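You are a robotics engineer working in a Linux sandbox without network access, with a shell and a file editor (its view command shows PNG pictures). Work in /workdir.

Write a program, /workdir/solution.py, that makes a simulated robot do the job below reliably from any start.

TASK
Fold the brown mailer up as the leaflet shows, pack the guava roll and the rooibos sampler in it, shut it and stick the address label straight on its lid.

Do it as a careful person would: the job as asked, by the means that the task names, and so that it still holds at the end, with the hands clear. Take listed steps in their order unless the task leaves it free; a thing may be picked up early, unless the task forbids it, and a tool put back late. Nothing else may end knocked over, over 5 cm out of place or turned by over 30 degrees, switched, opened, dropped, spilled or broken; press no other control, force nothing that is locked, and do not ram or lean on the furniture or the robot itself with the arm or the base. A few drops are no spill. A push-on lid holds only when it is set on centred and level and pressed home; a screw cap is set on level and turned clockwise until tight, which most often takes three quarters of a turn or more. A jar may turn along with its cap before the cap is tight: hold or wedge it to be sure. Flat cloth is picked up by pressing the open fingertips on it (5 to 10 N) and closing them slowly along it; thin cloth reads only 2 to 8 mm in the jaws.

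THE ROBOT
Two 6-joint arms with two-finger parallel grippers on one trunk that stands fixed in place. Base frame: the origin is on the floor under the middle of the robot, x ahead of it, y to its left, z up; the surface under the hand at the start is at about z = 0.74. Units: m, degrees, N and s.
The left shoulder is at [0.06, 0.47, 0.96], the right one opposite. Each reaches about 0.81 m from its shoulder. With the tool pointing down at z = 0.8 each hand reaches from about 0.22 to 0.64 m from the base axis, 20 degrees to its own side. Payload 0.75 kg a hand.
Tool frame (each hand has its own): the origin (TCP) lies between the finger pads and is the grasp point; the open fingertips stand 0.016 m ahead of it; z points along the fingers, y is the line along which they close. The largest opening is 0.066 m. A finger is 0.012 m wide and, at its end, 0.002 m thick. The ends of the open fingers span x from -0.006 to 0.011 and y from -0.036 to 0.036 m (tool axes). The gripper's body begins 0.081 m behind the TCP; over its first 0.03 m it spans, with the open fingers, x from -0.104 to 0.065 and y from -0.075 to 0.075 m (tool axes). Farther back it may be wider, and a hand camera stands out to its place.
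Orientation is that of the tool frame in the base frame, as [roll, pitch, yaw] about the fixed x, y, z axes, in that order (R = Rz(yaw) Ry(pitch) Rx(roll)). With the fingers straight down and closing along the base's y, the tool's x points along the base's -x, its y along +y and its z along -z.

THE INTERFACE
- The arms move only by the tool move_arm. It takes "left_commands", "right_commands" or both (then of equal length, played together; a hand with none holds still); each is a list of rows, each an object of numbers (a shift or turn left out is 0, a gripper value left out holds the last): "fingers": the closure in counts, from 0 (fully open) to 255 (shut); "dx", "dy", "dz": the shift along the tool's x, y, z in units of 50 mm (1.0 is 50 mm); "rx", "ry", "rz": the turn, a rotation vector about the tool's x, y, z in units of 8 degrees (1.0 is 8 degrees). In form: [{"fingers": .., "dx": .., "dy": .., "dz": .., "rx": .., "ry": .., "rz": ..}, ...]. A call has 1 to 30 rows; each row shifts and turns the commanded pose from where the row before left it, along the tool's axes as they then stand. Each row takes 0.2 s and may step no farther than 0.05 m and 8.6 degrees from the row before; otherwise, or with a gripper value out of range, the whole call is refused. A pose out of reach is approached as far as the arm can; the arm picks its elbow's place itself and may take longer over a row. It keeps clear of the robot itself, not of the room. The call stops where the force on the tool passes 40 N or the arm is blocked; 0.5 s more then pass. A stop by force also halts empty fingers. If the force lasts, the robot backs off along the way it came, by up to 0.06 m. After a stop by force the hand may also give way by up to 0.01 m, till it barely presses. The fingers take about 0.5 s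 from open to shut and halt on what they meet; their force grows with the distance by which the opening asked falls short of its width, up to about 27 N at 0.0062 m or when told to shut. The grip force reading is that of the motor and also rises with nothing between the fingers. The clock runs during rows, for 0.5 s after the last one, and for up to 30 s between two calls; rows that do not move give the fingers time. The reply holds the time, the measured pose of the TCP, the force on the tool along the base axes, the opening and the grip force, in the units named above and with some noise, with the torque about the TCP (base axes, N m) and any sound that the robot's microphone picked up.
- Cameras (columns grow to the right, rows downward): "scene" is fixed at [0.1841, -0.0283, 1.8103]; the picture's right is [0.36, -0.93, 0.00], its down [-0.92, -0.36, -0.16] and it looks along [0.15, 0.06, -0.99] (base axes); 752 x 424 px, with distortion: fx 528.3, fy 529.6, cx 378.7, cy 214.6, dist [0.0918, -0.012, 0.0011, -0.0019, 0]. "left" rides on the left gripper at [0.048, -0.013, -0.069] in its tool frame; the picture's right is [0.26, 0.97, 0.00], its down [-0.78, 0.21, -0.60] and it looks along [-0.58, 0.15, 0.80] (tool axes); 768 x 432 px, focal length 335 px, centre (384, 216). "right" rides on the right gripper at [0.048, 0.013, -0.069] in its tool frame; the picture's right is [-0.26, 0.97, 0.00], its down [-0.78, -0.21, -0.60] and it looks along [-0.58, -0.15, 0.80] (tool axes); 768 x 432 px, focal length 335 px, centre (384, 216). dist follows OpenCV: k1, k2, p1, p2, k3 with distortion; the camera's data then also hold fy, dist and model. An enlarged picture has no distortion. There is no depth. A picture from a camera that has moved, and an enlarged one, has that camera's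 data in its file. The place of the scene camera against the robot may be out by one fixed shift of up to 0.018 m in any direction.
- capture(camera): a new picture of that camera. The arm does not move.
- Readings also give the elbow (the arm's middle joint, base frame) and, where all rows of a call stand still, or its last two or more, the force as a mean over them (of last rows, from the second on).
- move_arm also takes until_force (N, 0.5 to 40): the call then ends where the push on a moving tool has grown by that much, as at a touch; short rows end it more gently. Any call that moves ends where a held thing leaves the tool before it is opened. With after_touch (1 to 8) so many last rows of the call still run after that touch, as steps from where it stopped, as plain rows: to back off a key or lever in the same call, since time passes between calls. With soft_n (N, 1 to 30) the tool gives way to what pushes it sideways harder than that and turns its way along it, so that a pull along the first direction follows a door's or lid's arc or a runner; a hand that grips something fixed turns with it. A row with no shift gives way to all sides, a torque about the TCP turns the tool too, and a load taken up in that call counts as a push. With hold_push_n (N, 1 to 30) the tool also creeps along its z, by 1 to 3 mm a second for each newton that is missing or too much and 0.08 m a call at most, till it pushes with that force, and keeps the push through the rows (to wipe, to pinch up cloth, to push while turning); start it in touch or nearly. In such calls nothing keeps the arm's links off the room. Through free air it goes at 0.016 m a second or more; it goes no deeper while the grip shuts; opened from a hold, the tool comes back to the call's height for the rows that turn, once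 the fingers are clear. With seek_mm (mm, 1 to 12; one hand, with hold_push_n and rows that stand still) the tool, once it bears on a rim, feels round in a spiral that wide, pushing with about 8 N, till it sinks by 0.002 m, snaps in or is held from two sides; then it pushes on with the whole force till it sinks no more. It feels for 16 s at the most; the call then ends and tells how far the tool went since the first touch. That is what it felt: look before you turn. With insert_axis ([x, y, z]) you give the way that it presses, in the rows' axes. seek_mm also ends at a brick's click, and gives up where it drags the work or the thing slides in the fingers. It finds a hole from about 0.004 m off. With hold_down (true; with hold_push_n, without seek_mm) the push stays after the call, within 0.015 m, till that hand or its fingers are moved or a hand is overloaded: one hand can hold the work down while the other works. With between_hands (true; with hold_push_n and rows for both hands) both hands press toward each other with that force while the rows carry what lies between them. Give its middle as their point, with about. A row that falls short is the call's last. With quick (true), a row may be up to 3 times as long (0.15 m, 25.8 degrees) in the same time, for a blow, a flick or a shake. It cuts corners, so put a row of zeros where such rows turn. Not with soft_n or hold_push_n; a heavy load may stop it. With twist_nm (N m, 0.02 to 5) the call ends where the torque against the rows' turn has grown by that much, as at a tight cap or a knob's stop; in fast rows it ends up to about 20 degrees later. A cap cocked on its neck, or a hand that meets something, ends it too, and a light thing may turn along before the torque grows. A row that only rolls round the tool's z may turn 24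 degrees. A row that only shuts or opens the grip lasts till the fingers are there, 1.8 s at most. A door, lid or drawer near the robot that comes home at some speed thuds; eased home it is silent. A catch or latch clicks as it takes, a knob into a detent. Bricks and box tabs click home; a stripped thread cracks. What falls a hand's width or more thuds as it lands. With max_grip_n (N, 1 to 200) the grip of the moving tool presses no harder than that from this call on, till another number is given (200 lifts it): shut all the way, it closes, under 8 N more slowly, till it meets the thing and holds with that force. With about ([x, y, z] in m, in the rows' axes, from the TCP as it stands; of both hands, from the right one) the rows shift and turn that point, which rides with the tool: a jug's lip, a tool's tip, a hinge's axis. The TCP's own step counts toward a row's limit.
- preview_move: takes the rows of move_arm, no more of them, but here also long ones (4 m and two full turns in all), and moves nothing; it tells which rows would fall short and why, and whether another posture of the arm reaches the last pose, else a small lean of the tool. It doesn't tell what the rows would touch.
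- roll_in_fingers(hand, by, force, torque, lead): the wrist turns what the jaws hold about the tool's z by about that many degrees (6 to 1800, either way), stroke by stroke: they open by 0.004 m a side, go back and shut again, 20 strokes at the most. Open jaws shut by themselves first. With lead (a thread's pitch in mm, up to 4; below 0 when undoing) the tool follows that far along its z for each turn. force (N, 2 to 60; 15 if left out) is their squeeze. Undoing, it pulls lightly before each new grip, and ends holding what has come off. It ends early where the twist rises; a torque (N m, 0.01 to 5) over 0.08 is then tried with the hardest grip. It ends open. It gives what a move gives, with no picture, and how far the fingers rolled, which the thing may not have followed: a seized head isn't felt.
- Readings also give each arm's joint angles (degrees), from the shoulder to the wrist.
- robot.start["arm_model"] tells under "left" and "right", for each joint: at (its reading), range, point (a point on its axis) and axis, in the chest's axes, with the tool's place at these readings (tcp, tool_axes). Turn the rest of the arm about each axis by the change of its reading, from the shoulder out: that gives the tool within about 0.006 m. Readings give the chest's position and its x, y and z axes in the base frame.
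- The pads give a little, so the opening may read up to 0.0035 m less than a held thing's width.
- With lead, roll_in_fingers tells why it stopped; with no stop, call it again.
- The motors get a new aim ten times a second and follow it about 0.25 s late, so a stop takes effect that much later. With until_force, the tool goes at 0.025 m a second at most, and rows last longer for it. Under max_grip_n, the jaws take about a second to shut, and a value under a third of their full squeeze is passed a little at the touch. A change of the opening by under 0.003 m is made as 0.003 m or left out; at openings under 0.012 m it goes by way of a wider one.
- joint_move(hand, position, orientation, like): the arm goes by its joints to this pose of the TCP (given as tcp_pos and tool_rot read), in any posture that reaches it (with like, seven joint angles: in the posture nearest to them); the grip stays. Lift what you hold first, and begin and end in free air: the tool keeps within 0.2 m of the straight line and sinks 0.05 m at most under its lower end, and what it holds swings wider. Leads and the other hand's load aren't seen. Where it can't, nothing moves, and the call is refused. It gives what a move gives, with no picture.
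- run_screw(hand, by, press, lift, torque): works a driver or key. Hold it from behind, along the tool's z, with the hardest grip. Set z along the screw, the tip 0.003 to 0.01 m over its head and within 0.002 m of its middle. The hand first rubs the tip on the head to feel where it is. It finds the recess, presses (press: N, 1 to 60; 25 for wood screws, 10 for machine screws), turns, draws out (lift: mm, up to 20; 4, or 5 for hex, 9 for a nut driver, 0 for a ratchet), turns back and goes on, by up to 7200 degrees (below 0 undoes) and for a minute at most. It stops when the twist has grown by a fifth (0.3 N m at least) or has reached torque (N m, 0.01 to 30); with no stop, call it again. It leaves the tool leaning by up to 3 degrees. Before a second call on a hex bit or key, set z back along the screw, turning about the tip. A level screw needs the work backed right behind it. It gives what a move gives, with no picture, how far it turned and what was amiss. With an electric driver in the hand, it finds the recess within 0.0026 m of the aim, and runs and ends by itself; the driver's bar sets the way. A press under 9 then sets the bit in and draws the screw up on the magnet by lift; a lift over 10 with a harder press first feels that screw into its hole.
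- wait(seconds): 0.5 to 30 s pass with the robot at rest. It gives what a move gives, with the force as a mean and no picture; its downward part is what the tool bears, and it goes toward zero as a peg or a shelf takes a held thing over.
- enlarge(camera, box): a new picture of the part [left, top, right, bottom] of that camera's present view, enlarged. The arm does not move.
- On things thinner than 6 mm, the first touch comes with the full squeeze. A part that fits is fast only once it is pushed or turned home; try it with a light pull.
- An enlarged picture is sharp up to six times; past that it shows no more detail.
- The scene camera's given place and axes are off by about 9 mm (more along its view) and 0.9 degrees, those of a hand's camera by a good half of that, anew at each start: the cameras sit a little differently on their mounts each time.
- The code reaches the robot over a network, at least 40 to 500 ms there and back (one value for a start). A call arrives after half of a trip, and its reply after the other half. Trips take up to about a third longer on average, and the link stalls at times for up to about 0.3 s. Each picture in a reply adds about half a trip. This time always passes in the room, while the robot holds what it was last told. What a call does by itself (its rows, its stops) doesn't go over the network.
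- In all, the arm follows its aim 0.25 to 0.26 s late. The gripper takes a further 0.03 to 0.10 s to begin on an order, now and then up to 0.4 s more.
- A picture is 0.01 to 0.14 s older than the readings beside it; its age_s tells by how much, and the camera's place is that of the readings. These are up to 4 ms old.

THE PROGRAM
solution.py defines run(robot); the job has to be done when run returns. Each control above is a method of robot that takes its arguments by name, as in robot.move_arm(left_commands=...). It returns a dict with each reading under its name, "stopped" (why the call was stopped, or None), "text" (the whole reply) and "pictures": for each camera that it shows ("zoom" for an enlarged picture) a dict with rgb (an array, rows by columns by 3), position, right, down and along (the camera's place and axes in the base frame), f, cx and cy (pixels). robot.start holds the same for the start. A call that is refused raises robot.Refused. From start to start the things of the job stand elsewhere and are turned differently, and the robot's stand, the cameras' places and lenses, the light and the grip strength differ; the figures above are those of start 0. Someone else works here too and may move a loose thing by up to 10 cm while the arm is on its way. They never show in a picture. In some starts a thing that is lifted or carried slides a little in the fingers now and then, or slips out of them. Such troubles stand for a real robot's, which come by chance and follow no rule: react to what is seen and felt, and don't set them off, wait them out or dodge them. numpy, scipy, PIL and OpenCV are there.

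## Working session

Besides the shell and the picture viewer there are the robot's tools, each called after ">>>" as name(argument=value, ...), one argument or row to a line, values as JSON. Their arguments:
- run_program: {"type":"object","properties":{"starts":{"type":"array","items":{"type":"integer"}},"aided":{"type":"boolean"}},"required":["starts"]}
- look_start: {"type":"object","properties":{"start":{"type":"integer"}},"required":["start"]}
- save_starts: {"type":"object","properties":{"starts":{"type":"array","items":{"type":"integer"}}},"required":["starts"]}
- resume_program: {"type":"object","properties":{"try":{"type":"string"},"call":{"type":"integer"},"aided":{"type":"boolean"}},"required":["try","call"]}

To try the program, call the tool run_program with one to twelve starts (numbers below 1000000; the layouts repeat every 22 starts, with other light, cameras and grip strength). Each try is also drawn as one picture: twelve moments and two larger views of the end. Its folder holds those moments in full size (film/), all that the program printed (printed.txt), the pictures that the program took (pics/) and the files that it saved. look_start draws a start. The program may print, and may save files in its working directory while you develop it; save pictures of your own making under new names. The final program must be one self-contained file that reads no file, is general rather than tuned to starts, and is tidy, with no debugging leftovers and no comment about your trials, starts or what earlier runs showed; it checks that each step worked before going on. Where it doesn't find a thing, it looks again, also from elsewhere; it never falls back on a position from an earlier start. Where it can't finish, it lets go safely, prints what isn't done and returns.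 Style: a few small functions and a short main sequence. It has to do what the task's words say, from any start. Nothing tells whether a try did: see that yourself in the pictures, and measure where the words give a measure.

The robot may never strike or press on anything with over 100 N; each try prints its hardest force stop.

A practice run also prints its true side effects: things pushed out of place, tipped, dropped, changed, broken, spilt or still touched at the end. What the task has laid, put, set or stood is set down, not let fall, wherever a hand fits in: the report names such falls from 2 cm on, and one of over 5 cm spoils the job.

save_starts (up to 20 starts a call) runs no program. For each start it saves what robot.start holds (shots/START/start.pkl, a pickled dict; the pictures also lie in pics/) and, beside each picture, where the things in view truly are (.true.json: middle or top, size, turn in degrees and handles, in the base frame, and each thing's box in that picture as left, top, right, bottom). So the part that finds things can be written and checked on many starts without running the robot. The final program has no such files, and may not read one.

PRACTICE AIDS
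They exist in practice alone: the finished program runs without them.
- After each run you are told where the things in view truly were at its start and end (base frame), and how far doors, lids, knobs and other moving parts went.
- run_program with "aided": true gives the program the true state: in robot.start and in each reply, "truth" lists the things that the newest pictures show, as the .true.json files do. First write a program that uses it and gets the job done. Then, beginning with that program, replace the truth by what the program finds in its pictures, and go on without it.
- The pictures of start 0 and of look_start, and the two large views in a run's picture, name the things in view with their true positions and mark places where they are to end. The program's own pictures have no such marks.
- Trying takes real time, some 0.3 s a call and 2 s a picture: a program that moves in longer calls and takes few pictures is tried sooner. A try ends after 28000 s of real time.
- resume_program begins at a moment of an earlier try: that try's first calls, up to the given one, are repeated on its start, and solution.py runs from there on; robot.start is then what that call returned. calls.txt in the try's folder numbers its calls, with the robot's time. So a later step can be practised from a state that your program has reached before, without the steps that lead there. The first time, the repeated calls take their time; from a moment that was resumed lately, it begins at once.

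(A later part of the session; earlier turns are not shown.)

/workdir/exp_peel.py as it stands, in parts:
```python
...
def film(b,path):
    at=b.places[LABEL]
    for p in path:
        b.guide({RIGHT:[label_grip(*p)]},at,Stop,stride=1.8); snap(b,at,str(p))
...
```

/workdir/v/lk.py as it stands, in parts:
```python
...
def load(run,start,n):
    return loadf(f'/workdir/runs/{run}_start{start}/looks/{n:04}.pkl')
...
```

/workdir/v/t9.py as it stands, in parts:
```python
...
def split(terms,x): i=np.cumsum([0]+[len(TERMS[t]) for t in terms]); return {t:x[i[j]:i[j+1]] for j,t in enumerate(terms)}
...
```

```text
truly, parts that move: brown mailer left inner wall turns from 90 (shut) to 0 (open) degrees: 0 at the start, -1.6 to 110.4 on the way, 92.7 at the end; brown mailer left wall top turns from 90 (shut) to 0 (open) degrees: 0 at the start, 0 to 93.8 on the way, 86.6 at the end; brown mailer right back ear turns from 90 (shut) to 0 (open) degrees: 0 at the start, -9.5 to 155.6 on the way, 89.5 at the end; brown mailer left outer wall turns from 90 (shut) to 0 (open) degrees: -0 at the start, -0 to 90.6 on the way, 89.5 at the end; brown mailer right outer wall turns from 90 (shut) to 0 (open) degrees: -0 at the start, -0 to 90.5 on the way, 89.5 at the end; brown mailer right wall top turns from 90 (shut) to 0 (open) degrees: 0 at the start, -0.2 to 99.3 on the way, 90.6 at the end; brown mailer back wall turns from 90 (shut) to 0 (open) degrees: -0 at the start, -0 to 91.6 on the way, 90.9 at the end; brown mailer left front ear turns from 90 (shut) to 0 (open) degrees: -0 at the start, -12.7 to 153.2 on the way, 89.5 at the end
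The mailer is folded, packed, shut and labelled.

start 356: the program ran to its end; ended at 1205 s after 565 calls; force stops 0; side effects: none; picture: runs/110_start356/film.png
truly, at the start (base frame, m): brown mailer middle [0.293, 0.03, 0.741], turned -86.0 degrees; guava roll middle [0.242, 0.323, 0.748], turned -116.0 degrees; brown mailer inside top [0.297, 0.03, 0.743], turned -86.0 degrees; rooibos sampler middle [0.407, 0.366, 0.749], turned 124.0 degrees; address label middle [0.467, -0.257, 0.815], turned -99.0 degrees; brown mailer right back ear middle [0.386, -0.078, 0.741], turned to 0.0 degrees (shut 90.0, open 0.0); brown mailer right outer wall middle [0.303, -0.093, 0.741], turned to -0.0 degrees (shut 90.0, open 0.0); brown mailer right wall top middle [0.305, -0.126, 0.741], turned to 0.0 degrees (shut 90.0, open 0.0); brown mailer back wall middle [0.379, 0.036, 0.741], turned to -0.0 degrees (shut 90.0, open 0.0); brown mailer right inner wall middle [0.308, -0.158, 0.741], turned to 0.0 degrees (shut 90.0, open 0.0); brown mailer right lid wing middle [0.472, -0.061, 0.741], turned to 0.0 degrees (shut 90.0, open 0.0); brown mailer right front ear middle [0.218, -0.091, 0.741], turned to -0.0 degrees (shut 90.0, open 0.0); brown mailer lid middle [0.463, 0.043, 0.741], turned to -0.0 degrees (shut 90.0, open 0.0); brown mailer front wall middle [0.208, 0.023, 0.741], turned to -0.0 degrees (shut 90.0, open 0.0); brown mailer left back ear middle [0.369, 0.151, 0.741], turned to 0.0 degrees (shut 90.0, open 0.0); brown mailer left outer wall middle [0.284, 0.152, 0.741], turned to -0.0 degrees (shut 90.0, open 0.0)
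truly, at the end (base frame, m): brown mailer middle [0.417, 0.068, 0.741], turned -92.0 degrees; address label middle [0.417, 0.066, 0.8], turned -92.0 degrees; label feeder middle [0.508, -0.264, 0.777], turned -99.0 degrees; brown mailer right wall top middle [0.415, -0.022, 0.8], turned to 90.7 degrees (shut 90.0, open 0.0); brown mailer left wall top middle [0.42, 0.158, 0.801], turned to 84.6 degrees (shut 90.0, open 0.0); brown mailer left outer wall middle [0.42, 0.161, 0.771], turned to 89.6 degrees (shut 90.0, open 0.0); brown mailer right outer wall middle [0.415, -0.026, 0.771], turned to 89.5 degrees (shut 90.0, open 0.0); brown mailer right front ear middle [0.383, -0.021, 0.77], turned to 89.5 degrees (shut 90.0, open 0.0); brown mailer left inner wall middle [0.42, 0.154, 0.772], turned to 94.6 degrees (shut 90.0, open 0.0); brown mailer right inner wall middle [0.415, -0.018, 0.771], turned to 88.6 degrees (shut 90.0, open 0.0); brown mailer right lid wing middle [0.416, -0.009, 0.777], turned to 103.2 degrees (shut 90.0, open 0.0); brown mailer left lid wing middle [0.42, 0.145, 0.777], turned to 103.2 degrees (shut 90.0, open 0.0); brown mailer lid middle [0.418, 0.068, 0.798], turned to 91.5 degrees (shut 90.0, open 0.0); brown mailer front wall middle [0.361, 0.07, 0.771], turned to 89.5 degrees (shut 90.0, open 0.0); brown mailer tuck flap middle [0.364, 0.069, 0.77], turned to 88.1 degrees (shut 90.0, open 0.0); brown mailer back wall middle [0.473, 0.066, 0.771], turned to 91.0 degrees (shut 90.0, open 0.0)
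truly, parts that move: brown mailer right back ear turns from 90 (shut) to 0 (open) degrees: 0 at the start, -10 to 155.6 on the way, 89.5 at the end; brown mailer right outer wall turns from 90 (shut) to 0 (open) degrees: -0 at the start, -0 to 90.5 on the way, 89.5 at the end; brown mailer right wall top turns from 90 (shut) to 0 (open) degrees: 0 at the start, -0.2 to 99.3 on the way, 90.7 at the end; brown mailer back wall turns from 90 (shut) to 0 (open) degrees: -0 at the start, -0 to 92.4 on the way, 91 at the end; brown mailer right inner wall turns from 90 (shut) to 0 (open) degrees: 0 at the start, 0 to 99.6 on the way, 88.6 at the end; brown mailer right lid wing turns from 90 (shut) to 0 (open) degrees: 0 at the start, -0.9 to 172 on the way, 103.2 at the end; brown mailer right front ear turns from 90 (shut) to 0 (open) degrees: -0 at the start, -13.1 to 153.2 on the way, 89.5 at the end; brown mailer lid turns from 90 (shut) to 0 (open) degrees: -0 at the start, -1.4 to 91.5 on the way, 91.5 at the end
The mailer is folded, packed, shut and labelled.

start 357: the program ran to its end; ended at 1092 s after 580 calls; force stops 1, the hardest at 47 N; side effects: none; picture: runs/110_start357/film.png
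truly, at the start (base frame, m): brown mailer middle [0.284, -0.131, 0.741], turned -119.0 degrees; guava roll middle [0.528, 0.207, 0.748], turned 27.0 degrees; brown mailer inside top [0.287, -0.133, 0.743], turned -119.0 degrees; rooibos sampler middle [0.323, 0.231, 0.749], turned -140.0 degrees; address label middle [0.296, -0.539, 0.815], turned -101.0 degrees; brown mailer left wall top middle [0.359, 0.005, 0.741], turned to 0.0 degrees (shut 90.0, open 0.0); brown mailer left inner wall middle [0.374, 0.034, 0.741], turned to 0.0 degrees (shut 90.0, open 0.0); brown mailer left outer wall middle [0.343, -0.023, 0.741], turned to -0.0 degrees (shut 90.0, open 0.0); brown mailer right lid wing middle [0.385, -0.304, 0.741], turned to 0.0 degrees (shut 90.0, open 0.0); brown mailer lid middle [0.434, -0.213, 0.741], turned to -0.0 degrees (shut 90.0, open 0.0); brown mailer left front ear middle [0.265, 0.01, 0.741], turned to -0.0 degrees (shut 90.0, open 0.0); brown mailer right back ear middle [0.303, -0.273, 0.741], turned to 0.0 degrees (shut 90.0, open 0.0); brown mailer back wall middle [0.36, -0.173, 0.741], turned to -0.0 degrees (shut 90.0, open 0.0); brown mailer left back ear middle [0.413, -0.071, 0.741], turned to 0.0 degrees (shut 90.0, open 0.0); brown mailer tuck flap middle [0.504, -0.252, 0.741], turned to -0.0 degrees (shut 90.0, open 0.0); brown mailer left lid wing middle [0.484, -0.123, 0.741], turned to 0.0 degrees (shut 90.0, open 0.0)
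truly, at the end (base frame, m): brown mailer middle [0.402, 0.023, 0.741], turned -92.0 degrees; address label middle [0.402, 0.023, 0.8], turned -92.0 degrees; white plug middle [0.381, 0.356, 0.746], turned 170.0 degrees; brown mailer left wall top middle [0.405, 0.114, 0.801], turned to 83.8 degrees (shut 90.0, open 0.0); brown mailer right wall top middle [0.399, -0.067, 0.801], turned to 88.8 degrees (shut 90.0, open 0.0); blue plug middle [0.317, 0.396, 0.746], turned 170.0 degrees; brown mailer left outer wall middle [0.405, 0.117, 0.771], turned to 89.6 degrees (shut 90.0, open 0.0); brown mailer right outer wall middle [0.399, -0.07, 0.771], turned to 89.5 degrees (shut 90.0, open 0.0); brown mailer left front ear middle [0.373, 0.115, 0.77], turned to 89.5 degrees (shut 90.0, open 0.0); brown mailer left inner wall middle [0.405, 0.11, 0.772], turned to 95.5 degrees (shut 90.0, open 0.0); brown mailer right front ear middle [0.368, -0.066, 0.77], turned to 89.5 degrees (shut 90.0, open 0.0); brown mailer right inner wall middle [0.4, -0.063, 0.772], turned to 90.5 degrees (shut 90.0, open 0.0); brown mailer left lid wing middle [0.405, 0.1, 0.777], turned to 103.2 degrees (shut 90.0, open 0.0); brown mailer right lid wing middle [0.4, -0.054, 0.777], turned to 103.2 degrees (shut 90.0, open 0.0); brown mailer lid middle [0.403, 0.023, 0.798], turned to 91.5 degrees (shut 90.0, open 0.0); brown mailer front wall middle [0.346, 0.025, 0.771], turned to 89.5 degrees (shut 90.0, open 0.0)
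truly, parts that move: brown mailer left wall top turns from 90 (shut) to 0 (open) degrees: 0 at the start, 0 to 87.4 on the way, 83.8 at the end; brown mailer left inner wall turns from 90 (shut) to 0 (open) degrees: 0 at the start, 0 to 110.5 on the way, 95.5 at the end; brown mailer left outer wall turns from 90 (shut) to 0 (open) degrees: -0 at the start, -0 to 90.5 on the way, 89.6 at the end; brown mailer right lid wing turns from 90 (shut) to 0 (open) degrees: 0 at the start, -2.5 to 172 on the way, 103.2 at the end; brown mailer lid turns from 90 (shut) to 0 (open) degrees: -0 at the start, -1.9 to 91.5 on the way, 91.5 at the end; brown mailer left front ear turns from 90 (shut) to 0 (open) degrees: -0 at the start, -14.4 to 153.9 on the way, 89.5 at the end; brown mailer right back ear turns from 90 (shut) to 0 (open) degrees: 0 at the start, -7 to 155.9 on the way, 89.5 at the end; brown mailer back wall turns from 90 (shut) to 0 (open) degrees: -0 at the start, -0 to 92 on the way, 90.9 at the end
Trying to lay the mailer square: stopped in row 8 (right hand): the force on the tool passed its limit at 47 N (the readings are from after the stop); the commanded pose is now the measured one
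The mailer is folded, packed, shut and labelled.

start 358: the program ran to its end; ended at 1094 s after 554 calls; force stops 0; side effects: none; picture: runs/110_start358/film.png
truly, at the start (base frame, m): brown mailer middle [0.332, 0.1, 0.741], turned -110.0 degrees; guava roll middle [0.318, 0.341, 0.748], turned -151.0 degrees; brown mailer inside top [0.336, 0.098, 0.743], turned -110.0 degrees; rooibos sampler middle [0.519, 0.345, 0.749], turned 66.0 degrees; address label middle [0.262, -0.351, 0.815], turned -118.0 degrees; brown mailer right outer wall middle [0.289, -0.015, 0.741], turned to -0.0 degrees (shut 90.0, open 0.0); brown mailer right wall top middle [0.278, -0.046, 0.741], turned to 0.0 degrees (shut 90.0, open 0.0); brown mailer right inner wall middle [0.266, -0.076, 0.741], turned to 0.0 degrees (shut 90.0, open 0.0); brown mailer right front ear middle [0.213, 0.022, 0.741], turned to -0.0 degrees (shut 90.0, open 0.0); brown mailer right back ear middle [0.371, -0.037, 0.741], turned to 0.0 degrees (shut 90.0, open 0.0); brown mailer left inner wall middle [0.398, 0.276, 0.741], turned to 0.0 degrees (shut 90.0, open 0.0); brown mailer front wall middle [0.252, 0.13, 0.741], turned to 0.0 degrees (shut 90.0, open 0.0); brown mailer back wall middle [0.413, 0.07, 0.741], turned to -0.0 degrees (shut 90.0, open 0.0); brown mailer right lid wing middle [0.456, -0.057, 0.741], turned to 0.0 degrees (shut 90.0, open 0.0); brown mailer left wall top middle [0.387, 0.246, 0.741], turned to 0.0 degrees (shut 90.0, open 0.0); brown mailer left outer wall middle [0.375, 0.215, 0.741], turned to -0.0 degrees (shut 90.0, open 0.0)
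truly, at the end (base frame, m): brown mailer middle [0.406, 0.018, 0.741], turned -91.0 degrees; address label middle [0.406, 0.018, 0.8], turned -91.0 degrees; brown mailer left wall top middle [0.407, 0.109, 0.801], turned to 84.9 degrees (shut 90.0, open 0.0); brown mailer right wall top middle [0.404, -0.072, 0.801], turned to 90.0 degrees (shut 90.0, open 0.0); brown mailer left outer wall middle [0.407, 0.112, 0.771], turned to 89.5 degrees (shut 90.0, open 0.0); label feeder middle [0.3, -0.37, 0.777], turned -118.0 degrees; brown mailer left front ear middle [0.375, 0.109, 0.77], turned to 89.5 degrees (shut 90.0, open 0.0); brown mailer right outer wall middle [0.404, -0.075, 0.771], turned to 89.5 degrees (shut 90.0, open 0.0); brown mailer left inner wall middle [0.407, 0.105, 0.772], turned to 94.4 degrees (shut 90.0, open 0.0); brown mailer right inner wall middle [0.404, -0.068, 0.772], turned to 89.3 degrees (shut 90.0, open 0.0); brown mailer left lid wing middle [0.408, 0.095, 0.777], turned to 103.2 degrees (shut 90.0, open 0.0); brown mailer right lid wing middle [0.405, -0.059, 0.777], turned to 103.2 degrees (shut 90.0, open 0.0); brown mailer lid middle [0.406, 0.018, 0.798], turned to 91.5 degrees (shut 90.0, open 0.0); white plug middle [0.306, 0.497, 0.746], turned -179.0 degrees; brown mailer front wall middle [0.349, 0.02, 0.771], turned to 89.5 degrees (shut 90.0, open 0.0); brown mailer tuck flap middle [0.352, 0.019, 0.77], turned to 88.1 degrees (shut 90.0, open 0.0)
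truly, parts that move: brown mailer right outer wall turns from 90 (shut) to 0 (open) degrees: -0 at the start, -0 to 90.5 on the way, 89.5 at the end; brown mailer right wall top turns from 90 (shut) to 0 (open) degrees: 0 at the start, -0.3 to 99.1 on the way, 90 at the end; brown mailer right inner wall turns from 90 (shut) to 0 (open) degrees: 0 at the start, 0 to 99.2 on the way, 89.3 at the end; brown mailer right front ear turns from 90 (shut) to 0 (open) degrees: -0 at the start, -8.7 to 159.4 on the way, 89.5 at the end; brown mailer right back ear turns from 90 (shut) to 0 (open) degrees: 0 at the start, -6.8 to 155.5 on the way, 89.5 at the end; brown mailer left inner wall turns from 90 (shut) to 0 (open) degrees: 0 at the start, -1 to 110.8 on the way, 94.4 at the end; brown mailer front wall turns from 90 (shut) to 0 (open) degrees: 0 at the start, 0 to 140.6 on the way, 89.5 at the end; brown mailer back wall turns from 90 (shut) to 0 (open) degrees: -0 at the start, -0 to 91.3 on the way, 90.9 at the end
The mailer is folded, packed, shut and labelled.

start 359: the program ran to its end; ended at 1003 s after 553 calls; force stops 0; side effects: none; picture: runs/110_start359/film.png
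truly, at the start (base frame, m): brown mailer middle [0.314, -0.019, 0.741], turned -122.0 degrees; guava roll middle [0.468, 0.294, 0.748], turned -145.0 degrees; brown mailer inside top [0.318, -0.021, 0.743], turned -122.0 degrees; rooibos sampler middle [0.279, 0.283, 0.749], turned -88.0 degrees; address label middle [0.3, -0.358, 0.815], turned -107.0 degrees; brown mailer right lid wing middle [0.405, -0.198, 0.741], turned to 0.0 degrees (shut 90.0, open 0.0); brown mailer right back ear middle [0.325, -0.161, 0.741], turned to 0.0 degrees (shut 90.0, open 0.0); brown mailer lid middle [0.459, -0.109, 0.741], turned to -0.0 degrees (shut 90.0, open 0.0); brown mailer back wall middle [0.387, -0.064, 0.741], turned to -0.0 degrees (shut 90.0, open 0.0); brown mailer left inner wall middle [0.414, 0.141, 0.741], turned to 0.0 degrees (shut 90.0, open 0.0); brown mailer left wall top middle [0.397, 0.113, 0.741], turned to 0.0 degrees (shut 90.0, open 0.0); brown mailer left front ear middle [0.303, 0.123, 0.741], turned to -0.0 degrees (shut 90.0, open 0.0); brown mailer left outer wall middle [0.379, 0.085, 0.741], turned to -0.0 degrees (shut 90.0, open 0.0); brown mailer tuck flap middle [0.527, -0.152, 0.741], turned to -0.0 degrees (shut 90.0, open 0.0); brown mailer right outer wall middle [0.249, -0.123, 0.741], turned to -0.0 degrees (shut 90.0, open 0.0); brown mailer right wall top middle [0.232, -0.151, 0.741], turned to 0.0 degrees (shut 90.0, open 0.0)
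truly, at the end (base frame, m): brown mailer middle [0.403, 0.027, 0.741], turned -91.0 degrees; address label middle [0.402, 0.026, 0.801], turned -92.0 degrees; brown mailer left wall top middle [0.405, 0.117, 0.801], turned to 82.8 degrees (shut 90.0, open 0.0); brown mailer right wall top middle [0.401, -0.063, 0.801], turned to 90.2 degrees (shut 90.0, open 0.0); label feeder middle [0.34, -0.371, 0.777], turned -107.0 degrees; brown mailer left outer wall middle [0.405, 0.12, 0.771], turned to 89.6 degrees (shut 90.0, open 0.0); brown mailer left front ear middle [0.374, 0.118, 0.77], turned to 89.5 degrees (shut 90.0, open 0.0); brown mailer right outer wall middle [0.401, -0.067, 0.771], turned to 89.5 degrees (shut 90.0, open 0.0); brown mailer left inner wall middle [0.405, 0.113, 0.772], turned to 96.5 degrees (shut 90.0, open 0.0); brown mailer right inner wall middle [0.401, -0.06, 0.771], turned to 89.1 degrees (shut 90.0, open 0.0); brown mailer left lid wing middle [0.405, 0.104, 0.778], turned to 103.2 degrees (shut 90.0, open 0.0); brown mailer right lid wing middle [0.402, -0.05, 0.778], turned to 103.2 degrees (shut 90.0, open 0.0); brown mailer lid middle [0.404, 0.027, 0.799], turned to 90.5 degrees (shut 90.0, open 0.0); brown mailer tuck flap middle [0.349, 0.028, 0.772], turned to 89.1 degrees (shut 90.0, open 0.0); brown mailer front wall middle [0.346, 0.028, 0.771], turned to 89.4 degrees (shut 90.0, open 0.0); white plug middle [0.295, 0.498, 0.746], turned -178.0 degrees
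truly, parts that move: brown mailer right lid wing turns from 90 (shut) to 0 (open) degrees: 0 at the start, -1.1 to 172 on the way, 103.2 at the end; brown mailer right back ear turns from 90 (shut) to 0 (open) degrees: 0 at the start, -10.7 to 155.7 on the way, 89.5 at the end; brown mailer lid turns from 90 (shut) to 0 (open) degrees: -0 at the start, -1.4 to 91.5 on the way, 90.5 at the end; brown mailer back wall turns from 90 (shut) to 0 (open) degrees: -0 at the start, -0 to 92.4 on the way, 91 at the end; brown mailer left inner wall turns from 90 (shut) to 0 (open) degrees: 0 at the start, -1 to 110.3 on the way, 96.5 at the end; brown mailer left wall top turns from 90 (shut) to 0 (open) degrees: 0 at the start, 0 to 88.9 on the way, 82.8 at the end; brown mailer left front ear turns from 90 (shut) to 0 (open) degrees: -0 at the start, -10.2 to 153.2 on the way, 89.5 at the end; brown mailer left outer wall turns from 90 (shut) to 0 (open) degrees: -0 at the start, -0 to 90.5 on the way, 89.6 at the end
The mailer is folded, packed, shut and labelled.

start 360: the program ran to its end; ended at 1204 s after 584 calls; force stops 0; side effects: none; picture: runs/110_start360/film.png
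truly, at the start (base frame, m): brown mailer middle [0.337, -0.062, 0.741], turned -100.0 degrees; guava roll middle [0.425, 0.258, 0.748], turned -74.0 degrees; brown mailer inside top [0.341, -0.063, 0.743], turned -100.0 degrees; rooibos sampler middle [0.285, 0.239, 0.749], turned 54.0 degrees; address label middle [0.316, -0.405, 0.815], turned -103.0 degrees; brown mailer right back ear middle [0.401, -0.19, 0.741], turned to 0.0 degrees (shut 90.0, open 0.0); brown mailer right outer wall middle [0.316, -0.183, 0.741], turned to -0.0 degrees (shut 90.0, open 0.0); brown mailer right wall top middle [0.31, -0.216, 0.741], turned to 0.0 degrees (shut 90.0, open 0.0); brown mailer right inner wall middle [0.305, -0.248, 0.741], turned to 0.0 degrees (shut 90.0, open 0.0); brown mailer right lid wing middle [0.488, -0.193, 0.741], turned to 0.0 degrees (shut 90.0, open 0.0); brown mailer back wall middle [0.422, -0.077, 0.741], turned to -0.0 degrees (shut 90.0, open 0.0); brown mailer right front ear middle [0.234, -0.161, 0.741], turned to -0.0 degrees (shut 90.0, open 0.0); brown mailer left inner wall middle [0.369, 0.123, 0.741], turned to 0.0 degrees (shut 90.0, open 0.0); brown mailer left wall top middle [0.363, 0.091, 0.741], turned to 0.0 degrees (shut 90.0, open 0.0); brown mailer left outer wall middle [0.358, 0.059, 0.741], turned to -0.0 degrees (shut 90.0, open 0.0); brown mailer lid middle [0.505, -0.091, 0.741], turned to -0.0 degrees (shut 90.0, open 0.0)
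truly, at the end (base frame, m): address label middle [0.423, -0.012, 0.8], turned -91.0 degrees; brown mailer right wall top middle [0.421, -0.101, 0.8], turned to 93.6 degrees (shut 90.0, open 0.0); brown mailer left wall top middle [0.424, 0.079, 0.801], turned to 90.0 degrees (shut 90.0, open 0.0); label feeder middle [0.356, -0.415, 0.777], turned -103.0 degrees; brown mailer right outer wall middle [0.421, -0.105, 0.771], turned to 89.5 degrees (shut 90.0, open 0.0); brown mailer left outer wall middle [0.424, 0.082, 0.771], turned to 89.5 degrees (shut 90.0, open 0.0); brown mailer right inner wall middle [0.421, -0.098, 0.771], turned to 85.7 degrees (shut 90.0, open 0.0); brown mailer left front ear middle [0.392, 0.079, 0.77], turned to 89.5 degrees (shut 90.0, open 0.0); brown mailer right lid wing middle [0.422, -0.088, 0.777], turned to 103.2 degrees (shut 90.0, open 0.0); brown mailer left inner wall middle [0.424, 0.075, 0.772], turned to 89.3 degrees (shut 90.0, open 0.0); brown mailer left lid wing middle [0.425, 0.066, 0.777], turned to 103.2 degrees (shut 90.0, open 0.0); brown mailer lid middle [0.423, -0.011, 0.798], turned to 91.5 degrees (shut 90.0, open 0.0); white plug middle [0.341, 0.474, 0.746], turned 176.0 degrees; brown mailer front wall middle [0.366, -0.01, 0.771], turned to 89.5 degrees (shut 90.0, open 0.0); brown mailer tuck flap middle [0.369, -0.01, 0.77], turned to 88.1 degrees (shut 90.0, open 0.0); brown mailer back wall middle [0.478, -0.012, 0.771], turned to 90.9 degrees (shut 90.0, open 0.0)
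truly, parts that move: brown mailer right back ear turns from 90 (shut) to 0 (open) degrees: 0 at the start, -9.6 to 155.4 on the way, 89.5 at the end; brown mailer right outer wall turns from 90 (shut) to 0 (open) degrees: -0 at the start, -0 to 90.5 on the way, 89.5 at the end; brown mailer right wall top turns from 90 (shut) to 0 (open) degrees: 0 at the start, -0.2 to 99.2 on the way, 93.6 at the end; brown mailer right inner wall turns from 90 (shut) to 0 (open) degrees: 0 at the start, 0 to 99.7 on the way, 85.7 at the end; brown mailer right lid wing turns from 90 (shut) to 0 (open) degrees: 0 at the start, -2.4 to 172 on the way, 103.2 at the end; brown mailer back wall turns from 90 (shut) to 0 (open) degrees: -0 at the start, -0 to 91.9 on the way, 90.9 at the end; brown mailer right front ear turns from 90 (shut) to 0 (open) degrees: -0 at the start, -10.9 to 158.7 on the way, 89.5 at the end; brown mailer left inner wall turns from 90 (shut) to 0 (open) degrees: 0 at the start, -1.6 to 103.1 on the way, 89.3 at the end
Trying to pack the guava roll: the guava roll has been moved
The mailer is folded, packed, shut and labelled.

start 361: the program ran to its end; ended at 1014 s after 556 calls; force stops 0; side effects: none; picture: runs/110_start361/film.png
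truly, at the start (base frame, m): brown mailer middle [0.284, 0.053, 0.741], turned -93.0 degrees; guava roll middle [0.452, 0.317, 0.748], turned 8.0 degrees; brown mailer inside top [0.288, 0.052, 0.743], turned -93.0 degrees; rooibos sampler middle [0.305, 0.369, 0.749], turned 51.0 degrees; address label middle [0.274, -0.39, 0.815], turned -89.0 degrees; brown mailer right back ear middle [0.363, -0.067, 0.741], turned to 0.0 degrees (shut 90.0, open 0.0); brown mailer right outer wall middle [0.278, -0.07, 0.741], turned to -0.0 degrees (shut 90.0, open 0.0); brown mailer right wall top middle [0.276, -0.103, 0.741], turned to 0.0 degrees (shut 90.0, open 0.0); brown mailer right lid wing middle [0.45, -0.06, 0.741], turned to 0.0 degrees (shut 90.0, open 0.0); brown mailer back wall middle [0.37, 0.048, 0.741], turned to -0.0 degrees (shut 90.0, open 0.0); brown mailer right inner wall middle [0.274, -0.135, 0.741], turned to 0.0 degrees (shut 90.0, open 0.0); brown mailer left inner wall middle [0.294, 0.24, 0.741], turned to 0.0 degrees (shut 90.0, open 0.0); brown mailer lid middle [0.454, 0.043, 0.741], turned to -0.0 degrees (shut 90.0, open 0.0); brown mailer left wall top middle [0.292, 0.208, 0.741], turned to 0.0 degrees (shut 90.0, open 0.0); brown mailer left back ear middle [0.375, 0.163, 0.741], turned to 0.0 degrees (shut 90.0, open 0.0); brown mailer right front ear middle [0.193, -0.058, 0.741], turned to -0.0 degrees (shut 90.0, open 0.0)
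truly, at the end (base frame, m): brown mailer middle [0.422, 0.023, 0.741], turned -92.0 degrees; address label middle [0.422, 0.024, 0.801], turned -92.0 degrees; brown mailer right wall top middle [0.419, -0.067, 0.8], turned to 93.7 degrees (shut 90.0, open 0.0); brown mailer left wall top middle [0.425, 0.113, 0.801], turned to 83.4 degrees (shut 90.0, open 0.0); brown mailer right outer wall middle [0.419, -0.07, 0.771], turned to 89.6 degrees (shut 90.0, open 0.0); brown mailer right inner wall middle [0.419, -0.063, 0.771], turned to 85.6 degrees (shut 90.0, open 0.0); brown mailer left outer wall middle [0.425, 0.116, 0.771], turned to 89.6 degrees (shut 90.0, open 0.0); brown mailer left front ear middle [0.393, 0.114, 0.77], turned to 89.5 degrees (shut 90.0, open 0.0); brown mailer right lid wing middle [0.42, -0.054, 0.778], turned to 103.2 degrees (shut 90.0, open 0.0); brown mailer left inner wall middle [0.424, 0.109, 0.772], turned to 95.9 degrees (shut 90.0, open 0.0); brown mailer left lid wing middle [0.425, 0.1, 0.778], turned to 103.2 degrees (shut 90.0, open 0.0); label feeder middle [0.316, -0.389, 0.777], turned -89.0 degrees; brown mailer lid middle [0.422, 0.023, 0.799], turned to 90.6 degrees (shut 90.0, open 0.0); white plug middle [0.325, 0.485, 0.746], turned 179.0 degrees; brown mailer tuck flap middle [0.368, 0.025, 0.771], turned to 89.0 degrees (shut 90.0, open 0.0); brown mailer front wall middle [0.365, 0.025, 0.771], turned to 89.5 degrees (shut 90.0, open 0.0)
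truly, parts that move: brown mailer right back ear turns from 90 (shut) to 0 (open) degrees: 0 at the start, -10.8 to 156.1 on the way, 89.5 at the end; brown mailer right outer wall turns from 90 (shut) to 0 (open) degrees: -0 at the start, -0 to 90.5 on the way, 89.6 at the end; brown mailer right wall top turns from 90 (shut) to 0 (open) degrees: 0 at the start, -0.3 to 99.3 on the way, 93.7 at the end; brown mailer right lid wing turns from 90 (shut) to 0 (open) degrees: 0 at the start, -2 to 172 on the way, 103.2 at the end; brown mailer back wall turns from 90 (shut) to 0 (open) degrees: -0 at the start, -0 to 92.4 on the way, 90.9 at the end; brown mailer right inner wall turns from 90 (shut) to 0 (open) degrees: 0 at the start, 0 to 99.9 on the way, 85.6 at the end; brown mailer left inner wall turns from 90 (shut) to 0 (open) degrees: 0 at the start, -1.6 to 110.4 on the way, 95.9 at the end; brown mailer lid turns from 90 (shut) to 0 (open) degrees: -0 at the start, -0.9 to 91.5 on the way, 90.6 at the end
The mailer is folded, packed, shut and labelled.

start 362: the program ran to its end; ended at 1046 s after 563 calls; force stops 0; side effects: none; picture: runs/110_start362/film.png
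truly, at the start (base frame, m): brown mailer middle [0.296, 0.021, 0.741], turned -63.0 degrees; guava roll middle [0.424, 0.383, 0.748], turned 47.0 degrees; brown mailer inside top [0.299, 0.023, 0.743], turned -63.0 degrees; rooibos sampler middle [0.241, 0.42, 0.749], turned 83.0 degrees; address label middle [0.394, -0.295, 0.815], turned -101.0 degrees; brown mailer back wall middle [0.373, 0.06, 0.741], turned to -0.0 degrees (shut 90.0, open 0.0); brown mailer right back ear middle [0.423, -0.043, 0.741], turned to 0.0 degrees (shut 90.0, open 0.0); brown mailer right outer wall middle [0.351, -0.089, 0.741], turned to -0.0 degrees (shut 90.0, open 0.0); brown mailer right wall top middle [0.366, -0.118, 0.741], turned to 0.0 degrees (shut 90.0, open 0.0); brown mailer front wall middle [0.219, -0.018, 0.741], turned to 0.0 degrees (shut 90.0, open 0.0); brown mailer right front ear middle [0.272, -0.12, 0.741], turned to -0.0 degrees (shut 90.0, open 0.0); brown mailer lid middle [0.448, 0.098, 0.741], turned to -0.0 degrees (shut 90.0, open 0.0); brown mailer right inner wall middle [0.381, -0.147, 0.741], turned to 0.0 degrees (shut 90.0, open 0.0); brown mailer right lid wing middle [0.496, 0.006, 0.741], turned to 0.0 degrees (shut 90.0, open 0.0); brown mailer left back ear middle [0.32, 0.162, 0.741], turned to 0.0 degrees (shut 90.0, open 0.0); brown mailer left outer wall middle [0.24, 0.131, 0.741], turned to -0.0 degrees (shut 90.0, open 0.0)
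truly, at the end (base frame, m): brown mailer middle [0.413, 0.049, 0.741], turned -92.0 degrees; address label middle [0.414, 0.047, 0.8], turned -93.0 degrees; label feeder middle [0.435, -0.303, 0.777], turned -101.0 degrees; brown mailer right wall top middle [0.41, -0.041, 0.801], turned to 90.2 degrees (shut 90.0, open 0.0); brown mailer left wall top middle [0.417, 0.139, 0.801], turned to 86.9 degrees (shut 90.0, open 0.0); brown mailer right outer wall middle [0.409, -0.044, 0.771], turned to 89.5 degrees (shut 90.0, open 0.0); brown mailer left outer wall middle [0.417, 0.143, 0.771], turned to 89.5 degrees (shut 90.0, open 0.0); brown mailer right front ear middle [0.378, -0.04, 0.77], turned to 89.5 degrees (shut 90.0, open 0.0); brown mailer right inner wall middle [0.41, -0.037, 0.771], turned to 89.1 degrees (shut 90.0, open 0.0); brown mailer left inner wall middle [0.417, 0.136, 0.772], turned to 92.4 degrees (shut 90.0, open 0.0); brown mailer right lid wing middle [0.411, -0.028, 0.777], turned to 103.2 degrees (shut 90.0, open 0.0); brown mailer left lid wing middle [0.417, 0.126, 0.777], turned to 103.2 degrees (shut 90.0, open 0.0); brown mailer lid middle [0.414, 0.049, 0.798], turned to 91.5 degrees (shut 90.0, open 0.0); brown mailer front wall middle [0.357, 0.052, 0.771], turned to 89.5 degrees (shut 90.0, open 0.0); brown mailer tuck flap middle [0.36, 0.051, 0.77], turned to 88.1 degrees (shut 90.0, open 0.0); brown mailer back wall middle [0.469, 0.047, 0.771], turned to 90.9 degrees (shut 90.0, open 0.0)
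truly, parts that move: brown mailer back wall turns from 90 (shut) to 0 (open) degrees: -0 at the start, -0 to 91.9 on the way, 90.9 at the end; brown mailer right back ear turns from 90 (shut) to 0 (open) degrees: 0 at the start, -9.4 to 156.3 on the way, 89.5 at the end; brown mailer right outer wall turns from 90 (shut) to 0 (open) degrees: -0 at the start, -0 to 90.5 on the way, 89.5 at the end; brown mailer right wall top turns from 90 (shut) to 0 (open) degrees: 0 at the start, -0.2 to 99.2 on the way, 90.2 at the end; brown mailer front wall turns from 90 (shut) to 0 (open) degrees: 0 at the start, 0 to 138.8 on the way, 89.5 at the end; brown mailer right front ear turns from 90 (shut) to 0 (open) degrees: -0 at the start, -5.8 to 158.5 on the way, 89.5 at the end; brown mailer lid turns from 90 (shut) to 0 (open) degrees: -0 at the start, -1.3 to 91.5 on the way, 91.5 at the end; brown mailer right inner wall turns from 90 (shut) to 0 (open) degrees: 0 at the start, 0 to 110.7 on the way, 89.1 at the end
The mailer is folded, packed, shut and labelled.

start 363: the program ran to its end; ended at 1251 s after 607 calls; force stops 0; side effects: none; picture: runs/110_start363/film.png
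truly, at the start (base frame, m): brown mailer middle [0.374, -0.088, 0.741], turned -135.0 degrees; guava roll middle [0.558, 0.133, 0.748], turned -28.0 degrees; brown mailer inside top [0.377, -0.091, 0.743], turned -135.0 degrees; rooibos sampler middle [0.495, 0.256, 0.749], turned -71.0 degrees; address label middle [0.325, -0.38, 0.815], turned -110.0 degrees; brown mailer right back ear middle [0.352, -0.229, 0.741], turned to 0.0 degrees (shut 90.0, open 0.0); brown mailer back wall middle [0.435, -0.149, 0.741], turned to -0.0 degrees (shut 90.0, open 0.0); brown mailer right outer wall middle [0.287, -0.174, 0.741], turned to -0.0 degrees (shut 90.0, open 0.0); brown mailer right lid wing middle [0.421, -0.283, 0.741], turned to 0.0 degrees (shut 90.0, open 0.0); brown mailer right wall top middle [0.263, -0.198, 0.741], turned to 0.0 degrees (shut 90.0, open 0.0); brown mailer lid middle [0.494, -0.209, 0.741], turned to -0.0 degrees (shut 90.0, open 0.0); brown mailer right inner wall middle [0.24, -0.22, 0.741], turned to 0.0 degrees (shut 90.0, open 0.0); label feeder middle [0.365, -0.395, 0.777], turned -110.0 degrees; brown mailer right front ear middle [0.233, -0.109, 0.741], turned to -0.0 degrees (shut 90.0, open 0.0); brown mailer front wall middle [0.314, -0.027, 0.741], turned to 0.0 degrees (shut 90.0, open 0.0); brown mailer tuck flap middle [0.551, -0.266, 0.741], turned to -0.0 degrees (shut 90.0, open 0.0)
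truly, at the end (base frame, m): address label middle [0.415, 0.001, 0.8], turned -91.0 degrees; brown mailer left wall top middle [0.417, 0.091, 0.801], turned to 87.6 degrees (shut 90.0, open 0.0); label feeder middle [0.365, -0.395, 0.777], turned -110.0 degrees; brown mailer right wall top middle [0.414, -0.089, 0.801], turned to 89.2 degrees (shut 90.0, open 0.0); brown mailer left outer wall middle [0.417, 0.094, 0.771], turned to 89.5 degrees (shut 90.0, open 0.0); brown mailer left front ear middle [0.385, 0.091, 0.77], turned to 89.5 degrees (shut 90.0, open 0.0); brown mailer left inner wall middle [0.417, 0.087, 0.772], turned to 91.7 degrees (shut 90.0, open 0.0); brown mailer right outer wall middle [0.414, -0.093, 0.771], turned to 89.5 degrees (shut 90.0, open 0.0); brown mailer left lid wing middle [0.417, 0.078, 0.777], turned to 103.2 degrees (shut 90.0, open 0.0); brown mailer right front ear middle [0.383, -0.089, 0.77], turned to 89.5 degrees (shut 90.0, open 0.0); brown mailer right inner wall middle [0.414, -0.086, 0.772], turned to 90.1 degrees (shut 90.0, open 0.0); brown mailer right lid wing middle [0.415, -0.076, 0.777], turned to 103.2 degrees (shut 90.0, open 0.0); brown mailer lid middle [0.416, 0.001, 0.798], turned to 91.5 degrees (shut 90.0, open 0.0); white plug middle [0.433, 0.48, 0.746], turned 169.0 degrees; brown mailer front wall middle [0.359, 0.002, 0.771], turned to 89.5 degrees (shut 90.0, open 0.0); brown mailer tuck flap middle [0.362, 0.002, 0.77], turned to 88.1 degrees (shut 90.0, open 0.0)
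truly, parts that move: brown mailer right back ear turns from 90 (shut) to 0 (open) degrees: 0 at the start, -9.3 to 153.7 on the way, 89.5 at the end; brown mailer back wall turns from 90 (shut) to 0 (open) degrees: -0 at the start, -0 to 92.4 on the way, 90.9 at the end; brown mailer right outer wall turns from 90 (shut) to 0 (open) degrees: -0 at the start, -1.6 to 90.5 on the way, 89.5 at the end; brown mailer right lid wing turns from 90 (shut) to 0 (open) degrees: 0 at the start, -1.3 to 172 on the way, 103.2 at the end; brown mailer right wall top turns from 90 (shut) to 0 (open) degrees: 0 at the start, -0.3 to 99.3 on the way, 89.2 at the end; brown mailer lid turns from 90 (shut) to 0 (open) degrees: -0 at the start, -1.4 to 91.5 on the way, 91.5 at the end; brown mailer right inner wall turns from 90 (shut) to 0 (open) degrees: 0 at the start, 0 to 108.2 on the way, 90.1 at the end; brown mailer right front ear turns from 90 (shut) to 0 (open) degrees: -0 at the start, -11 to 155.5 on the way, 89.5 at the end
The mailer is folded, packed, shut and labelled.

start 364: the program ran to its end; ended at 1134 s after 598 calls; force stops 0; side effects: none; picture: runs/110_start364/film.png
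truly, at the start (base frame, m): brown mailer middle [0.319, -0.14, 0.741], turned -121.0 degrees; guava roll middle [0.534, 0.146, 0.748], turned -96.0 degrees; brown mailer inside top [0.323, -0.142, 0.743], turned -121.0 degrees; rooibos sampler middle [0.353, 0.221, 0.749], turned -41.0 degrees; address label middle [0.295, -0.447, 0.815], turned -99.0 degrees; brown mailer left front ear middle [0.305, 0.002, 0.741], turned to -0.0 degrees (shut 90.0, open 0.0); brown mailer left inner wall middle [0.415, 0.022, 0.741], turned to 0.0 degrees (shut 90.0, open 0.0); brown mailer left wall top middle [0.398, -0.006, 0.741], turned to 0.0 degrees (shut 90.0, open 0.0); brown mailer left outer wall middle [0.382, -0.034, 0.741], turned to -0.0 degrees (shut 90.0, open 0.0); brown mailer left back ear middle [0.45, -0.084, 0.741], turned to 0.0 degrees (shut 90.0, open 0.0); brown mailer front wall middle [0.245, -0.097, 0.741], turned to 0.0 degrees (shut 90.0, open 0.0); brown mailer right back ear middle [0.334, -0.282, 0.741], turned to 0.0 degrees (shut 90.0, open 0.0); brown mailer back wall middle [0.393, -0.184, 0.741], turned to -0.0 degrees (shut 90.0, open 0.0); brown mailer right outer wall middle [0.257, -0.246, 0.741], turned to -0.0 degrees (shut 90.0, open 0.0); brown mailer right lid wing middle [0.414, -0.317, 0.741], turned to 0.0 degrees (shut 90.0, open 0.0); brown mailer right wall top middle [0.24, -0.275, 0.741], turned to 0.0 degrees (shut 90.0, open 0.0)
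truly, at the end (base frame, m): brown mailer middle [0.418, 0.018, 0.741], turned -90.0 degrees; address label middle [0.418, 0.021, 0.801], turned -91.0 degrees; brown mailer right wall top middle [0.418, -0.072, 0.801], turned to 90.1 degrees (shut 90.0, open 0.0); brown mailer left wall top middle [0.419, 0.109, 0.801], turned to 84.3 degrees (shut 90.0, open 0.0); brown mailer right outer wall middle [0.418, -0.075, 0.771], turned to 89.5 degrees (shut 90.0, open 0.0); brown mailer right front ear middle [0.386, -0.071, 0.77], turned to 89.5 degrees (shut 90.0, open 0.0); brown mailer right inner wall middle [0.418, -0.068, 0.772], turned to 89.2 degrees (shut 90.0, open 0.0); brown mailer left outer wall middle [0.419, 0.112, 0.771], turned to 89.6 degrees (shut 90.0, open 0.0); brown mailer right lid wing middle [0.418, -0.059, 0.778], turned to 103.2 degrees (shut 90.0, open 0.0); brown mailer left front ear middle [0.387, 0.109, 0.77], turned to 89.5 degrees (shut 90.0, open 0.0); brown mailer left inner wall middle [0.419, 0.105, 0.772], turned to 94.9 degrees (shut 90.0, open 0.0); white plug middle [0.383, 0.426, 0.746], turned 169.0 degrees; brown mailer left lid wing middle [0.419, 0.096, 0.778], turned to 103.2 degrees (shut 90.0, open 0.0); blue plug middle [0.32, 0.467, 0.746], turned 169.0 degrees; label feeder middle [0.336, -0.454, 0.777], turned -99.0 degrees; brown mailer lid middle [0.419, 0.018, 0.799], turned to 90.6 degrees (shut 90.0, open 0.0)
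truly, parts that move: brown mailer left front ear turns from 90 (shut) to 0 (open) degrees: -0 at the start, -12.6 to 152.8 on the way, 89.5 at the end; brown mailer left inner wall turns from 90 (shut) to 0 (open) degrees: 0 at the start, -1.1 to 109.8 on the way, 94.9 at the end; brown mailer left wall top turns from 90 (shut) to 0 (open) degrees: 0 at the start, 0 to 91.2 on the way, 84.3 at the end; brown mailer left outer wall turns from 90 (shut) to 0 (open) degrees: -0 at the start, -0 to 90.5 on the way, 89.6 at the end; brown mailer left back ear turns from 90 (shut) to 0 (open) degrees: 0 at the start, -9.3 to 152.2 on the way, 89.5 at the end; brown mailer front wall turns from 90 (shut) to 0 (open) degrees: 0 at the start, 0 to 142.3 on the way, 89.5 at the end; brown mailer right back ear turns from 90 (shut) to 0 (open) degrees: 0 at the start, -9.3 to 154.4 on the way, 89.5 at the end; brown mailer back wall turns from 90 (shut) to 0 (open) degrees: -0 at the start, -0 to 92.4 on the way, 90.9 at the end
The mailer is folded, packed, shut and labelled.
```

```bash
cd /workdir && cmp solution.py old/solution_built_110.py && echo same; ls runs/110_start357/film; python - <<'E'
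import cv2,glob
print(cv2.imread('runs/110_start357/film.png').shape,[cv2.imread(f).shape for f in sorted(glob.glob('runs/110_start357/film/*.png'))][-3:])
E
sed -n 25,60p runs/110_start357/calls.txt | tr '\n' ';'
```

```text
same
00_0s.png
01_42s.png
02_86s.png
03_134s.png
04_167s.png
05_243s.png
06_318s.png
07_472s.png
08_589s.png
09_813s.png
10_950s.png
11_1092s.png
(1000, 1280, 3) [(400, 640, 3), (400, 640, 3), (400, 640, 3)]
25 63.0 s capture;26 66.7 s move_arm;27 66.8 s enlarge;28 86.3 s move_arm;29 86.5 s enlarge;30 86.7 s capture;31 91.1 s move_arm;32 91.3 s enlarge;33 91.5 s capture;34 93.0 s capture;35 93.3 s enlarge;36 95.1 s move_arm;37 95.2 s enlarge;38 95.4 s capture;39 101.1 s move_arm;40 101.3 s capture;41 102.7 s move_arm;42 102.8 s capture;43 104.3 s move_arm;44 105.8 s move_arm;45 109.2 s move_arm;46 109.3 s capture;47 110.9 s move_arm;48 113.4 s move_arm;49 114.8 s move_arm;50 116.3 s move_arm;51 117.3 s move_arm;52 118.8 s move_arm;53 123.5 s move_arm;54 123.6 s enlarge;55 124.0 s capture;56 126.3 s move_arm;57 126.4 s enlarge;58 126.7 s capture;59 128.1 s enlarge;60 133.6 s move_arm;
```

View /workdir/runs/110_start357/film.png

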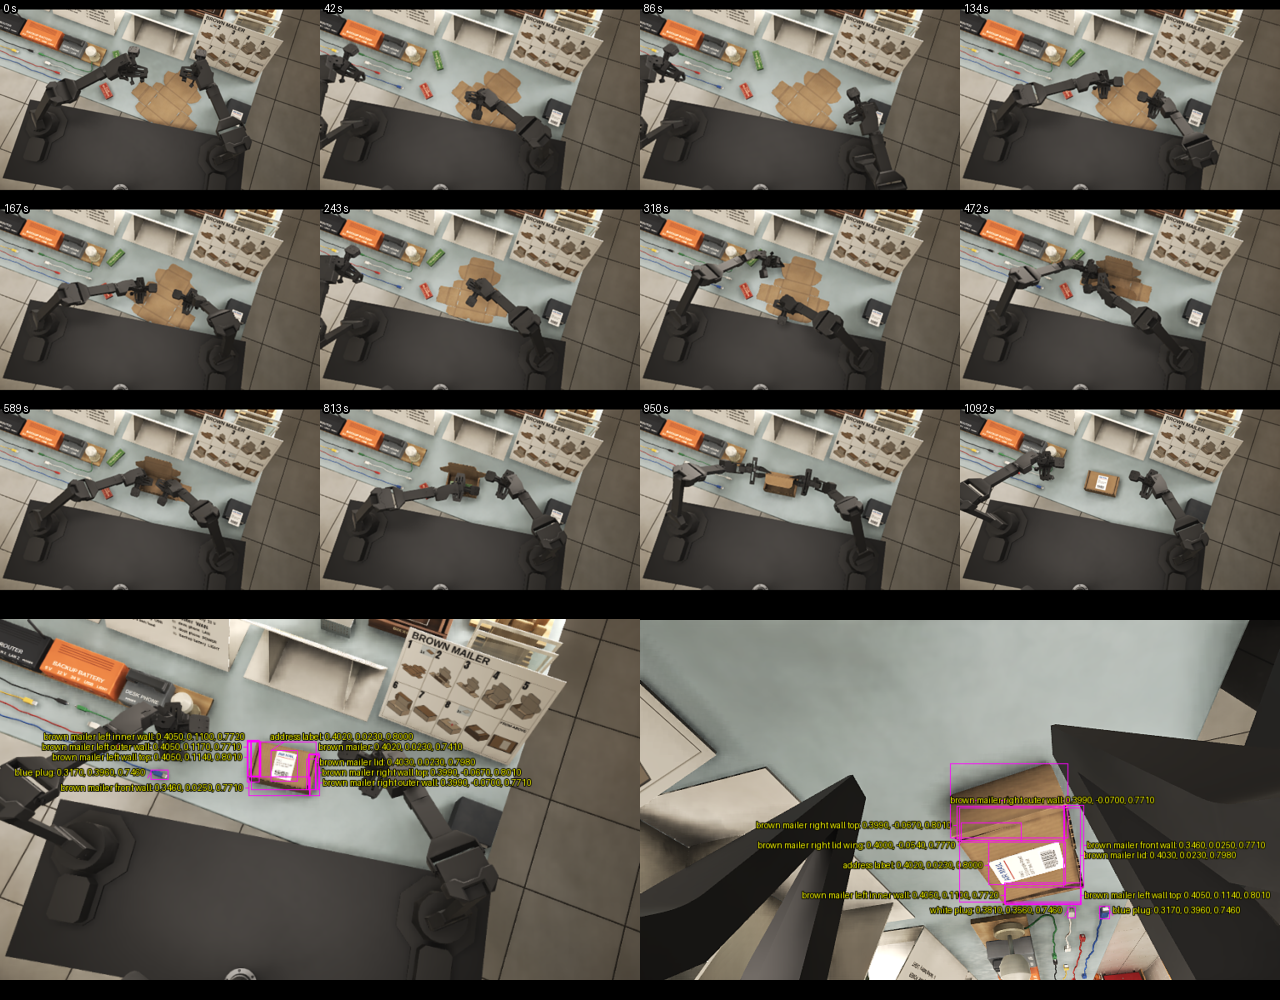

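```bash
cd /workdir && cat > v/ends.py <<'E'
import cv2,glob,sys,json,numpy as np
A,B=[],[]
for d in sorted(glob.glob(f'/workdir/runs/{sys.argv[1]}_*')):
    fs=sorted(glob.glob(d+'/pics/*_left.png'),key=lambda f:int(f.split('/')[-1].split('_')[0]))
    pick=None
    for f in fs[::-1]:
        im=cv2.imread(f).astype(float); b,g,r=cv2.split(im); p=json.load(open(f[:-4]+'.json'))
        if p['along'][2]<-0.6 and p['position'][2]<0.93 and ((r>1.7*g)&(r>1.7*b)&(r>60)).sum()>2500: pick=f; break
    for L,f in ((A,pick),(B,fs[-1])):
        im=cv2.resize(cv2.imread(f),(384,216)); cv2.putText(im,d[-3:],(5,20),0,.7,(0,255,255),2); L.append(im)
rows=[]
for L in (A,B):
    L+= [L[0]*0]*(-len(L)%4); rows+=[np.hstack(L[i:i+4]) for i in range(0,len(L),4)]
cv2.imwrite('/workdir/v/a.png',np.vstack(rows))
E
python v/ends.py 110; sed -n 60,90p runs/110_start357/calls.txt | tr '\n' ';'
```

```text
60 133.6 s move_arm;61 135.3 s move_arm;62 136.6 s move_arm;63 137.4 s move_arm;64 139.3 s move_arm;65 140.6 s move_arm;66 141.7 s move_arm;67 142.7 s move_arm;68 144.9 s move_arm;69 145.8 s move_arm;70 147.7 s move_arm;71 149.7 s move_arm;72 150.6 s move_arm;73 152.4 s move_arm;74 154.7 s move_arm;75 155.5 s move_arm;76 156.4 s move_arm;77 157.3 s move_arm;78 158.1 s move_arm;79 158.3 s enlarge;80 161.7 s move_arm;81 163.3 s move_arm;82 164.6 s move_arm;83 165.4 s move_arm;84 167.1 s move_arm;85 168.3 s move_arm;86 169.2 s move_arm;87 172.3 s move_arm;88 173.4 s move_arm;89 174.2 s move_arm;90 175.7 s move_arm;
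```

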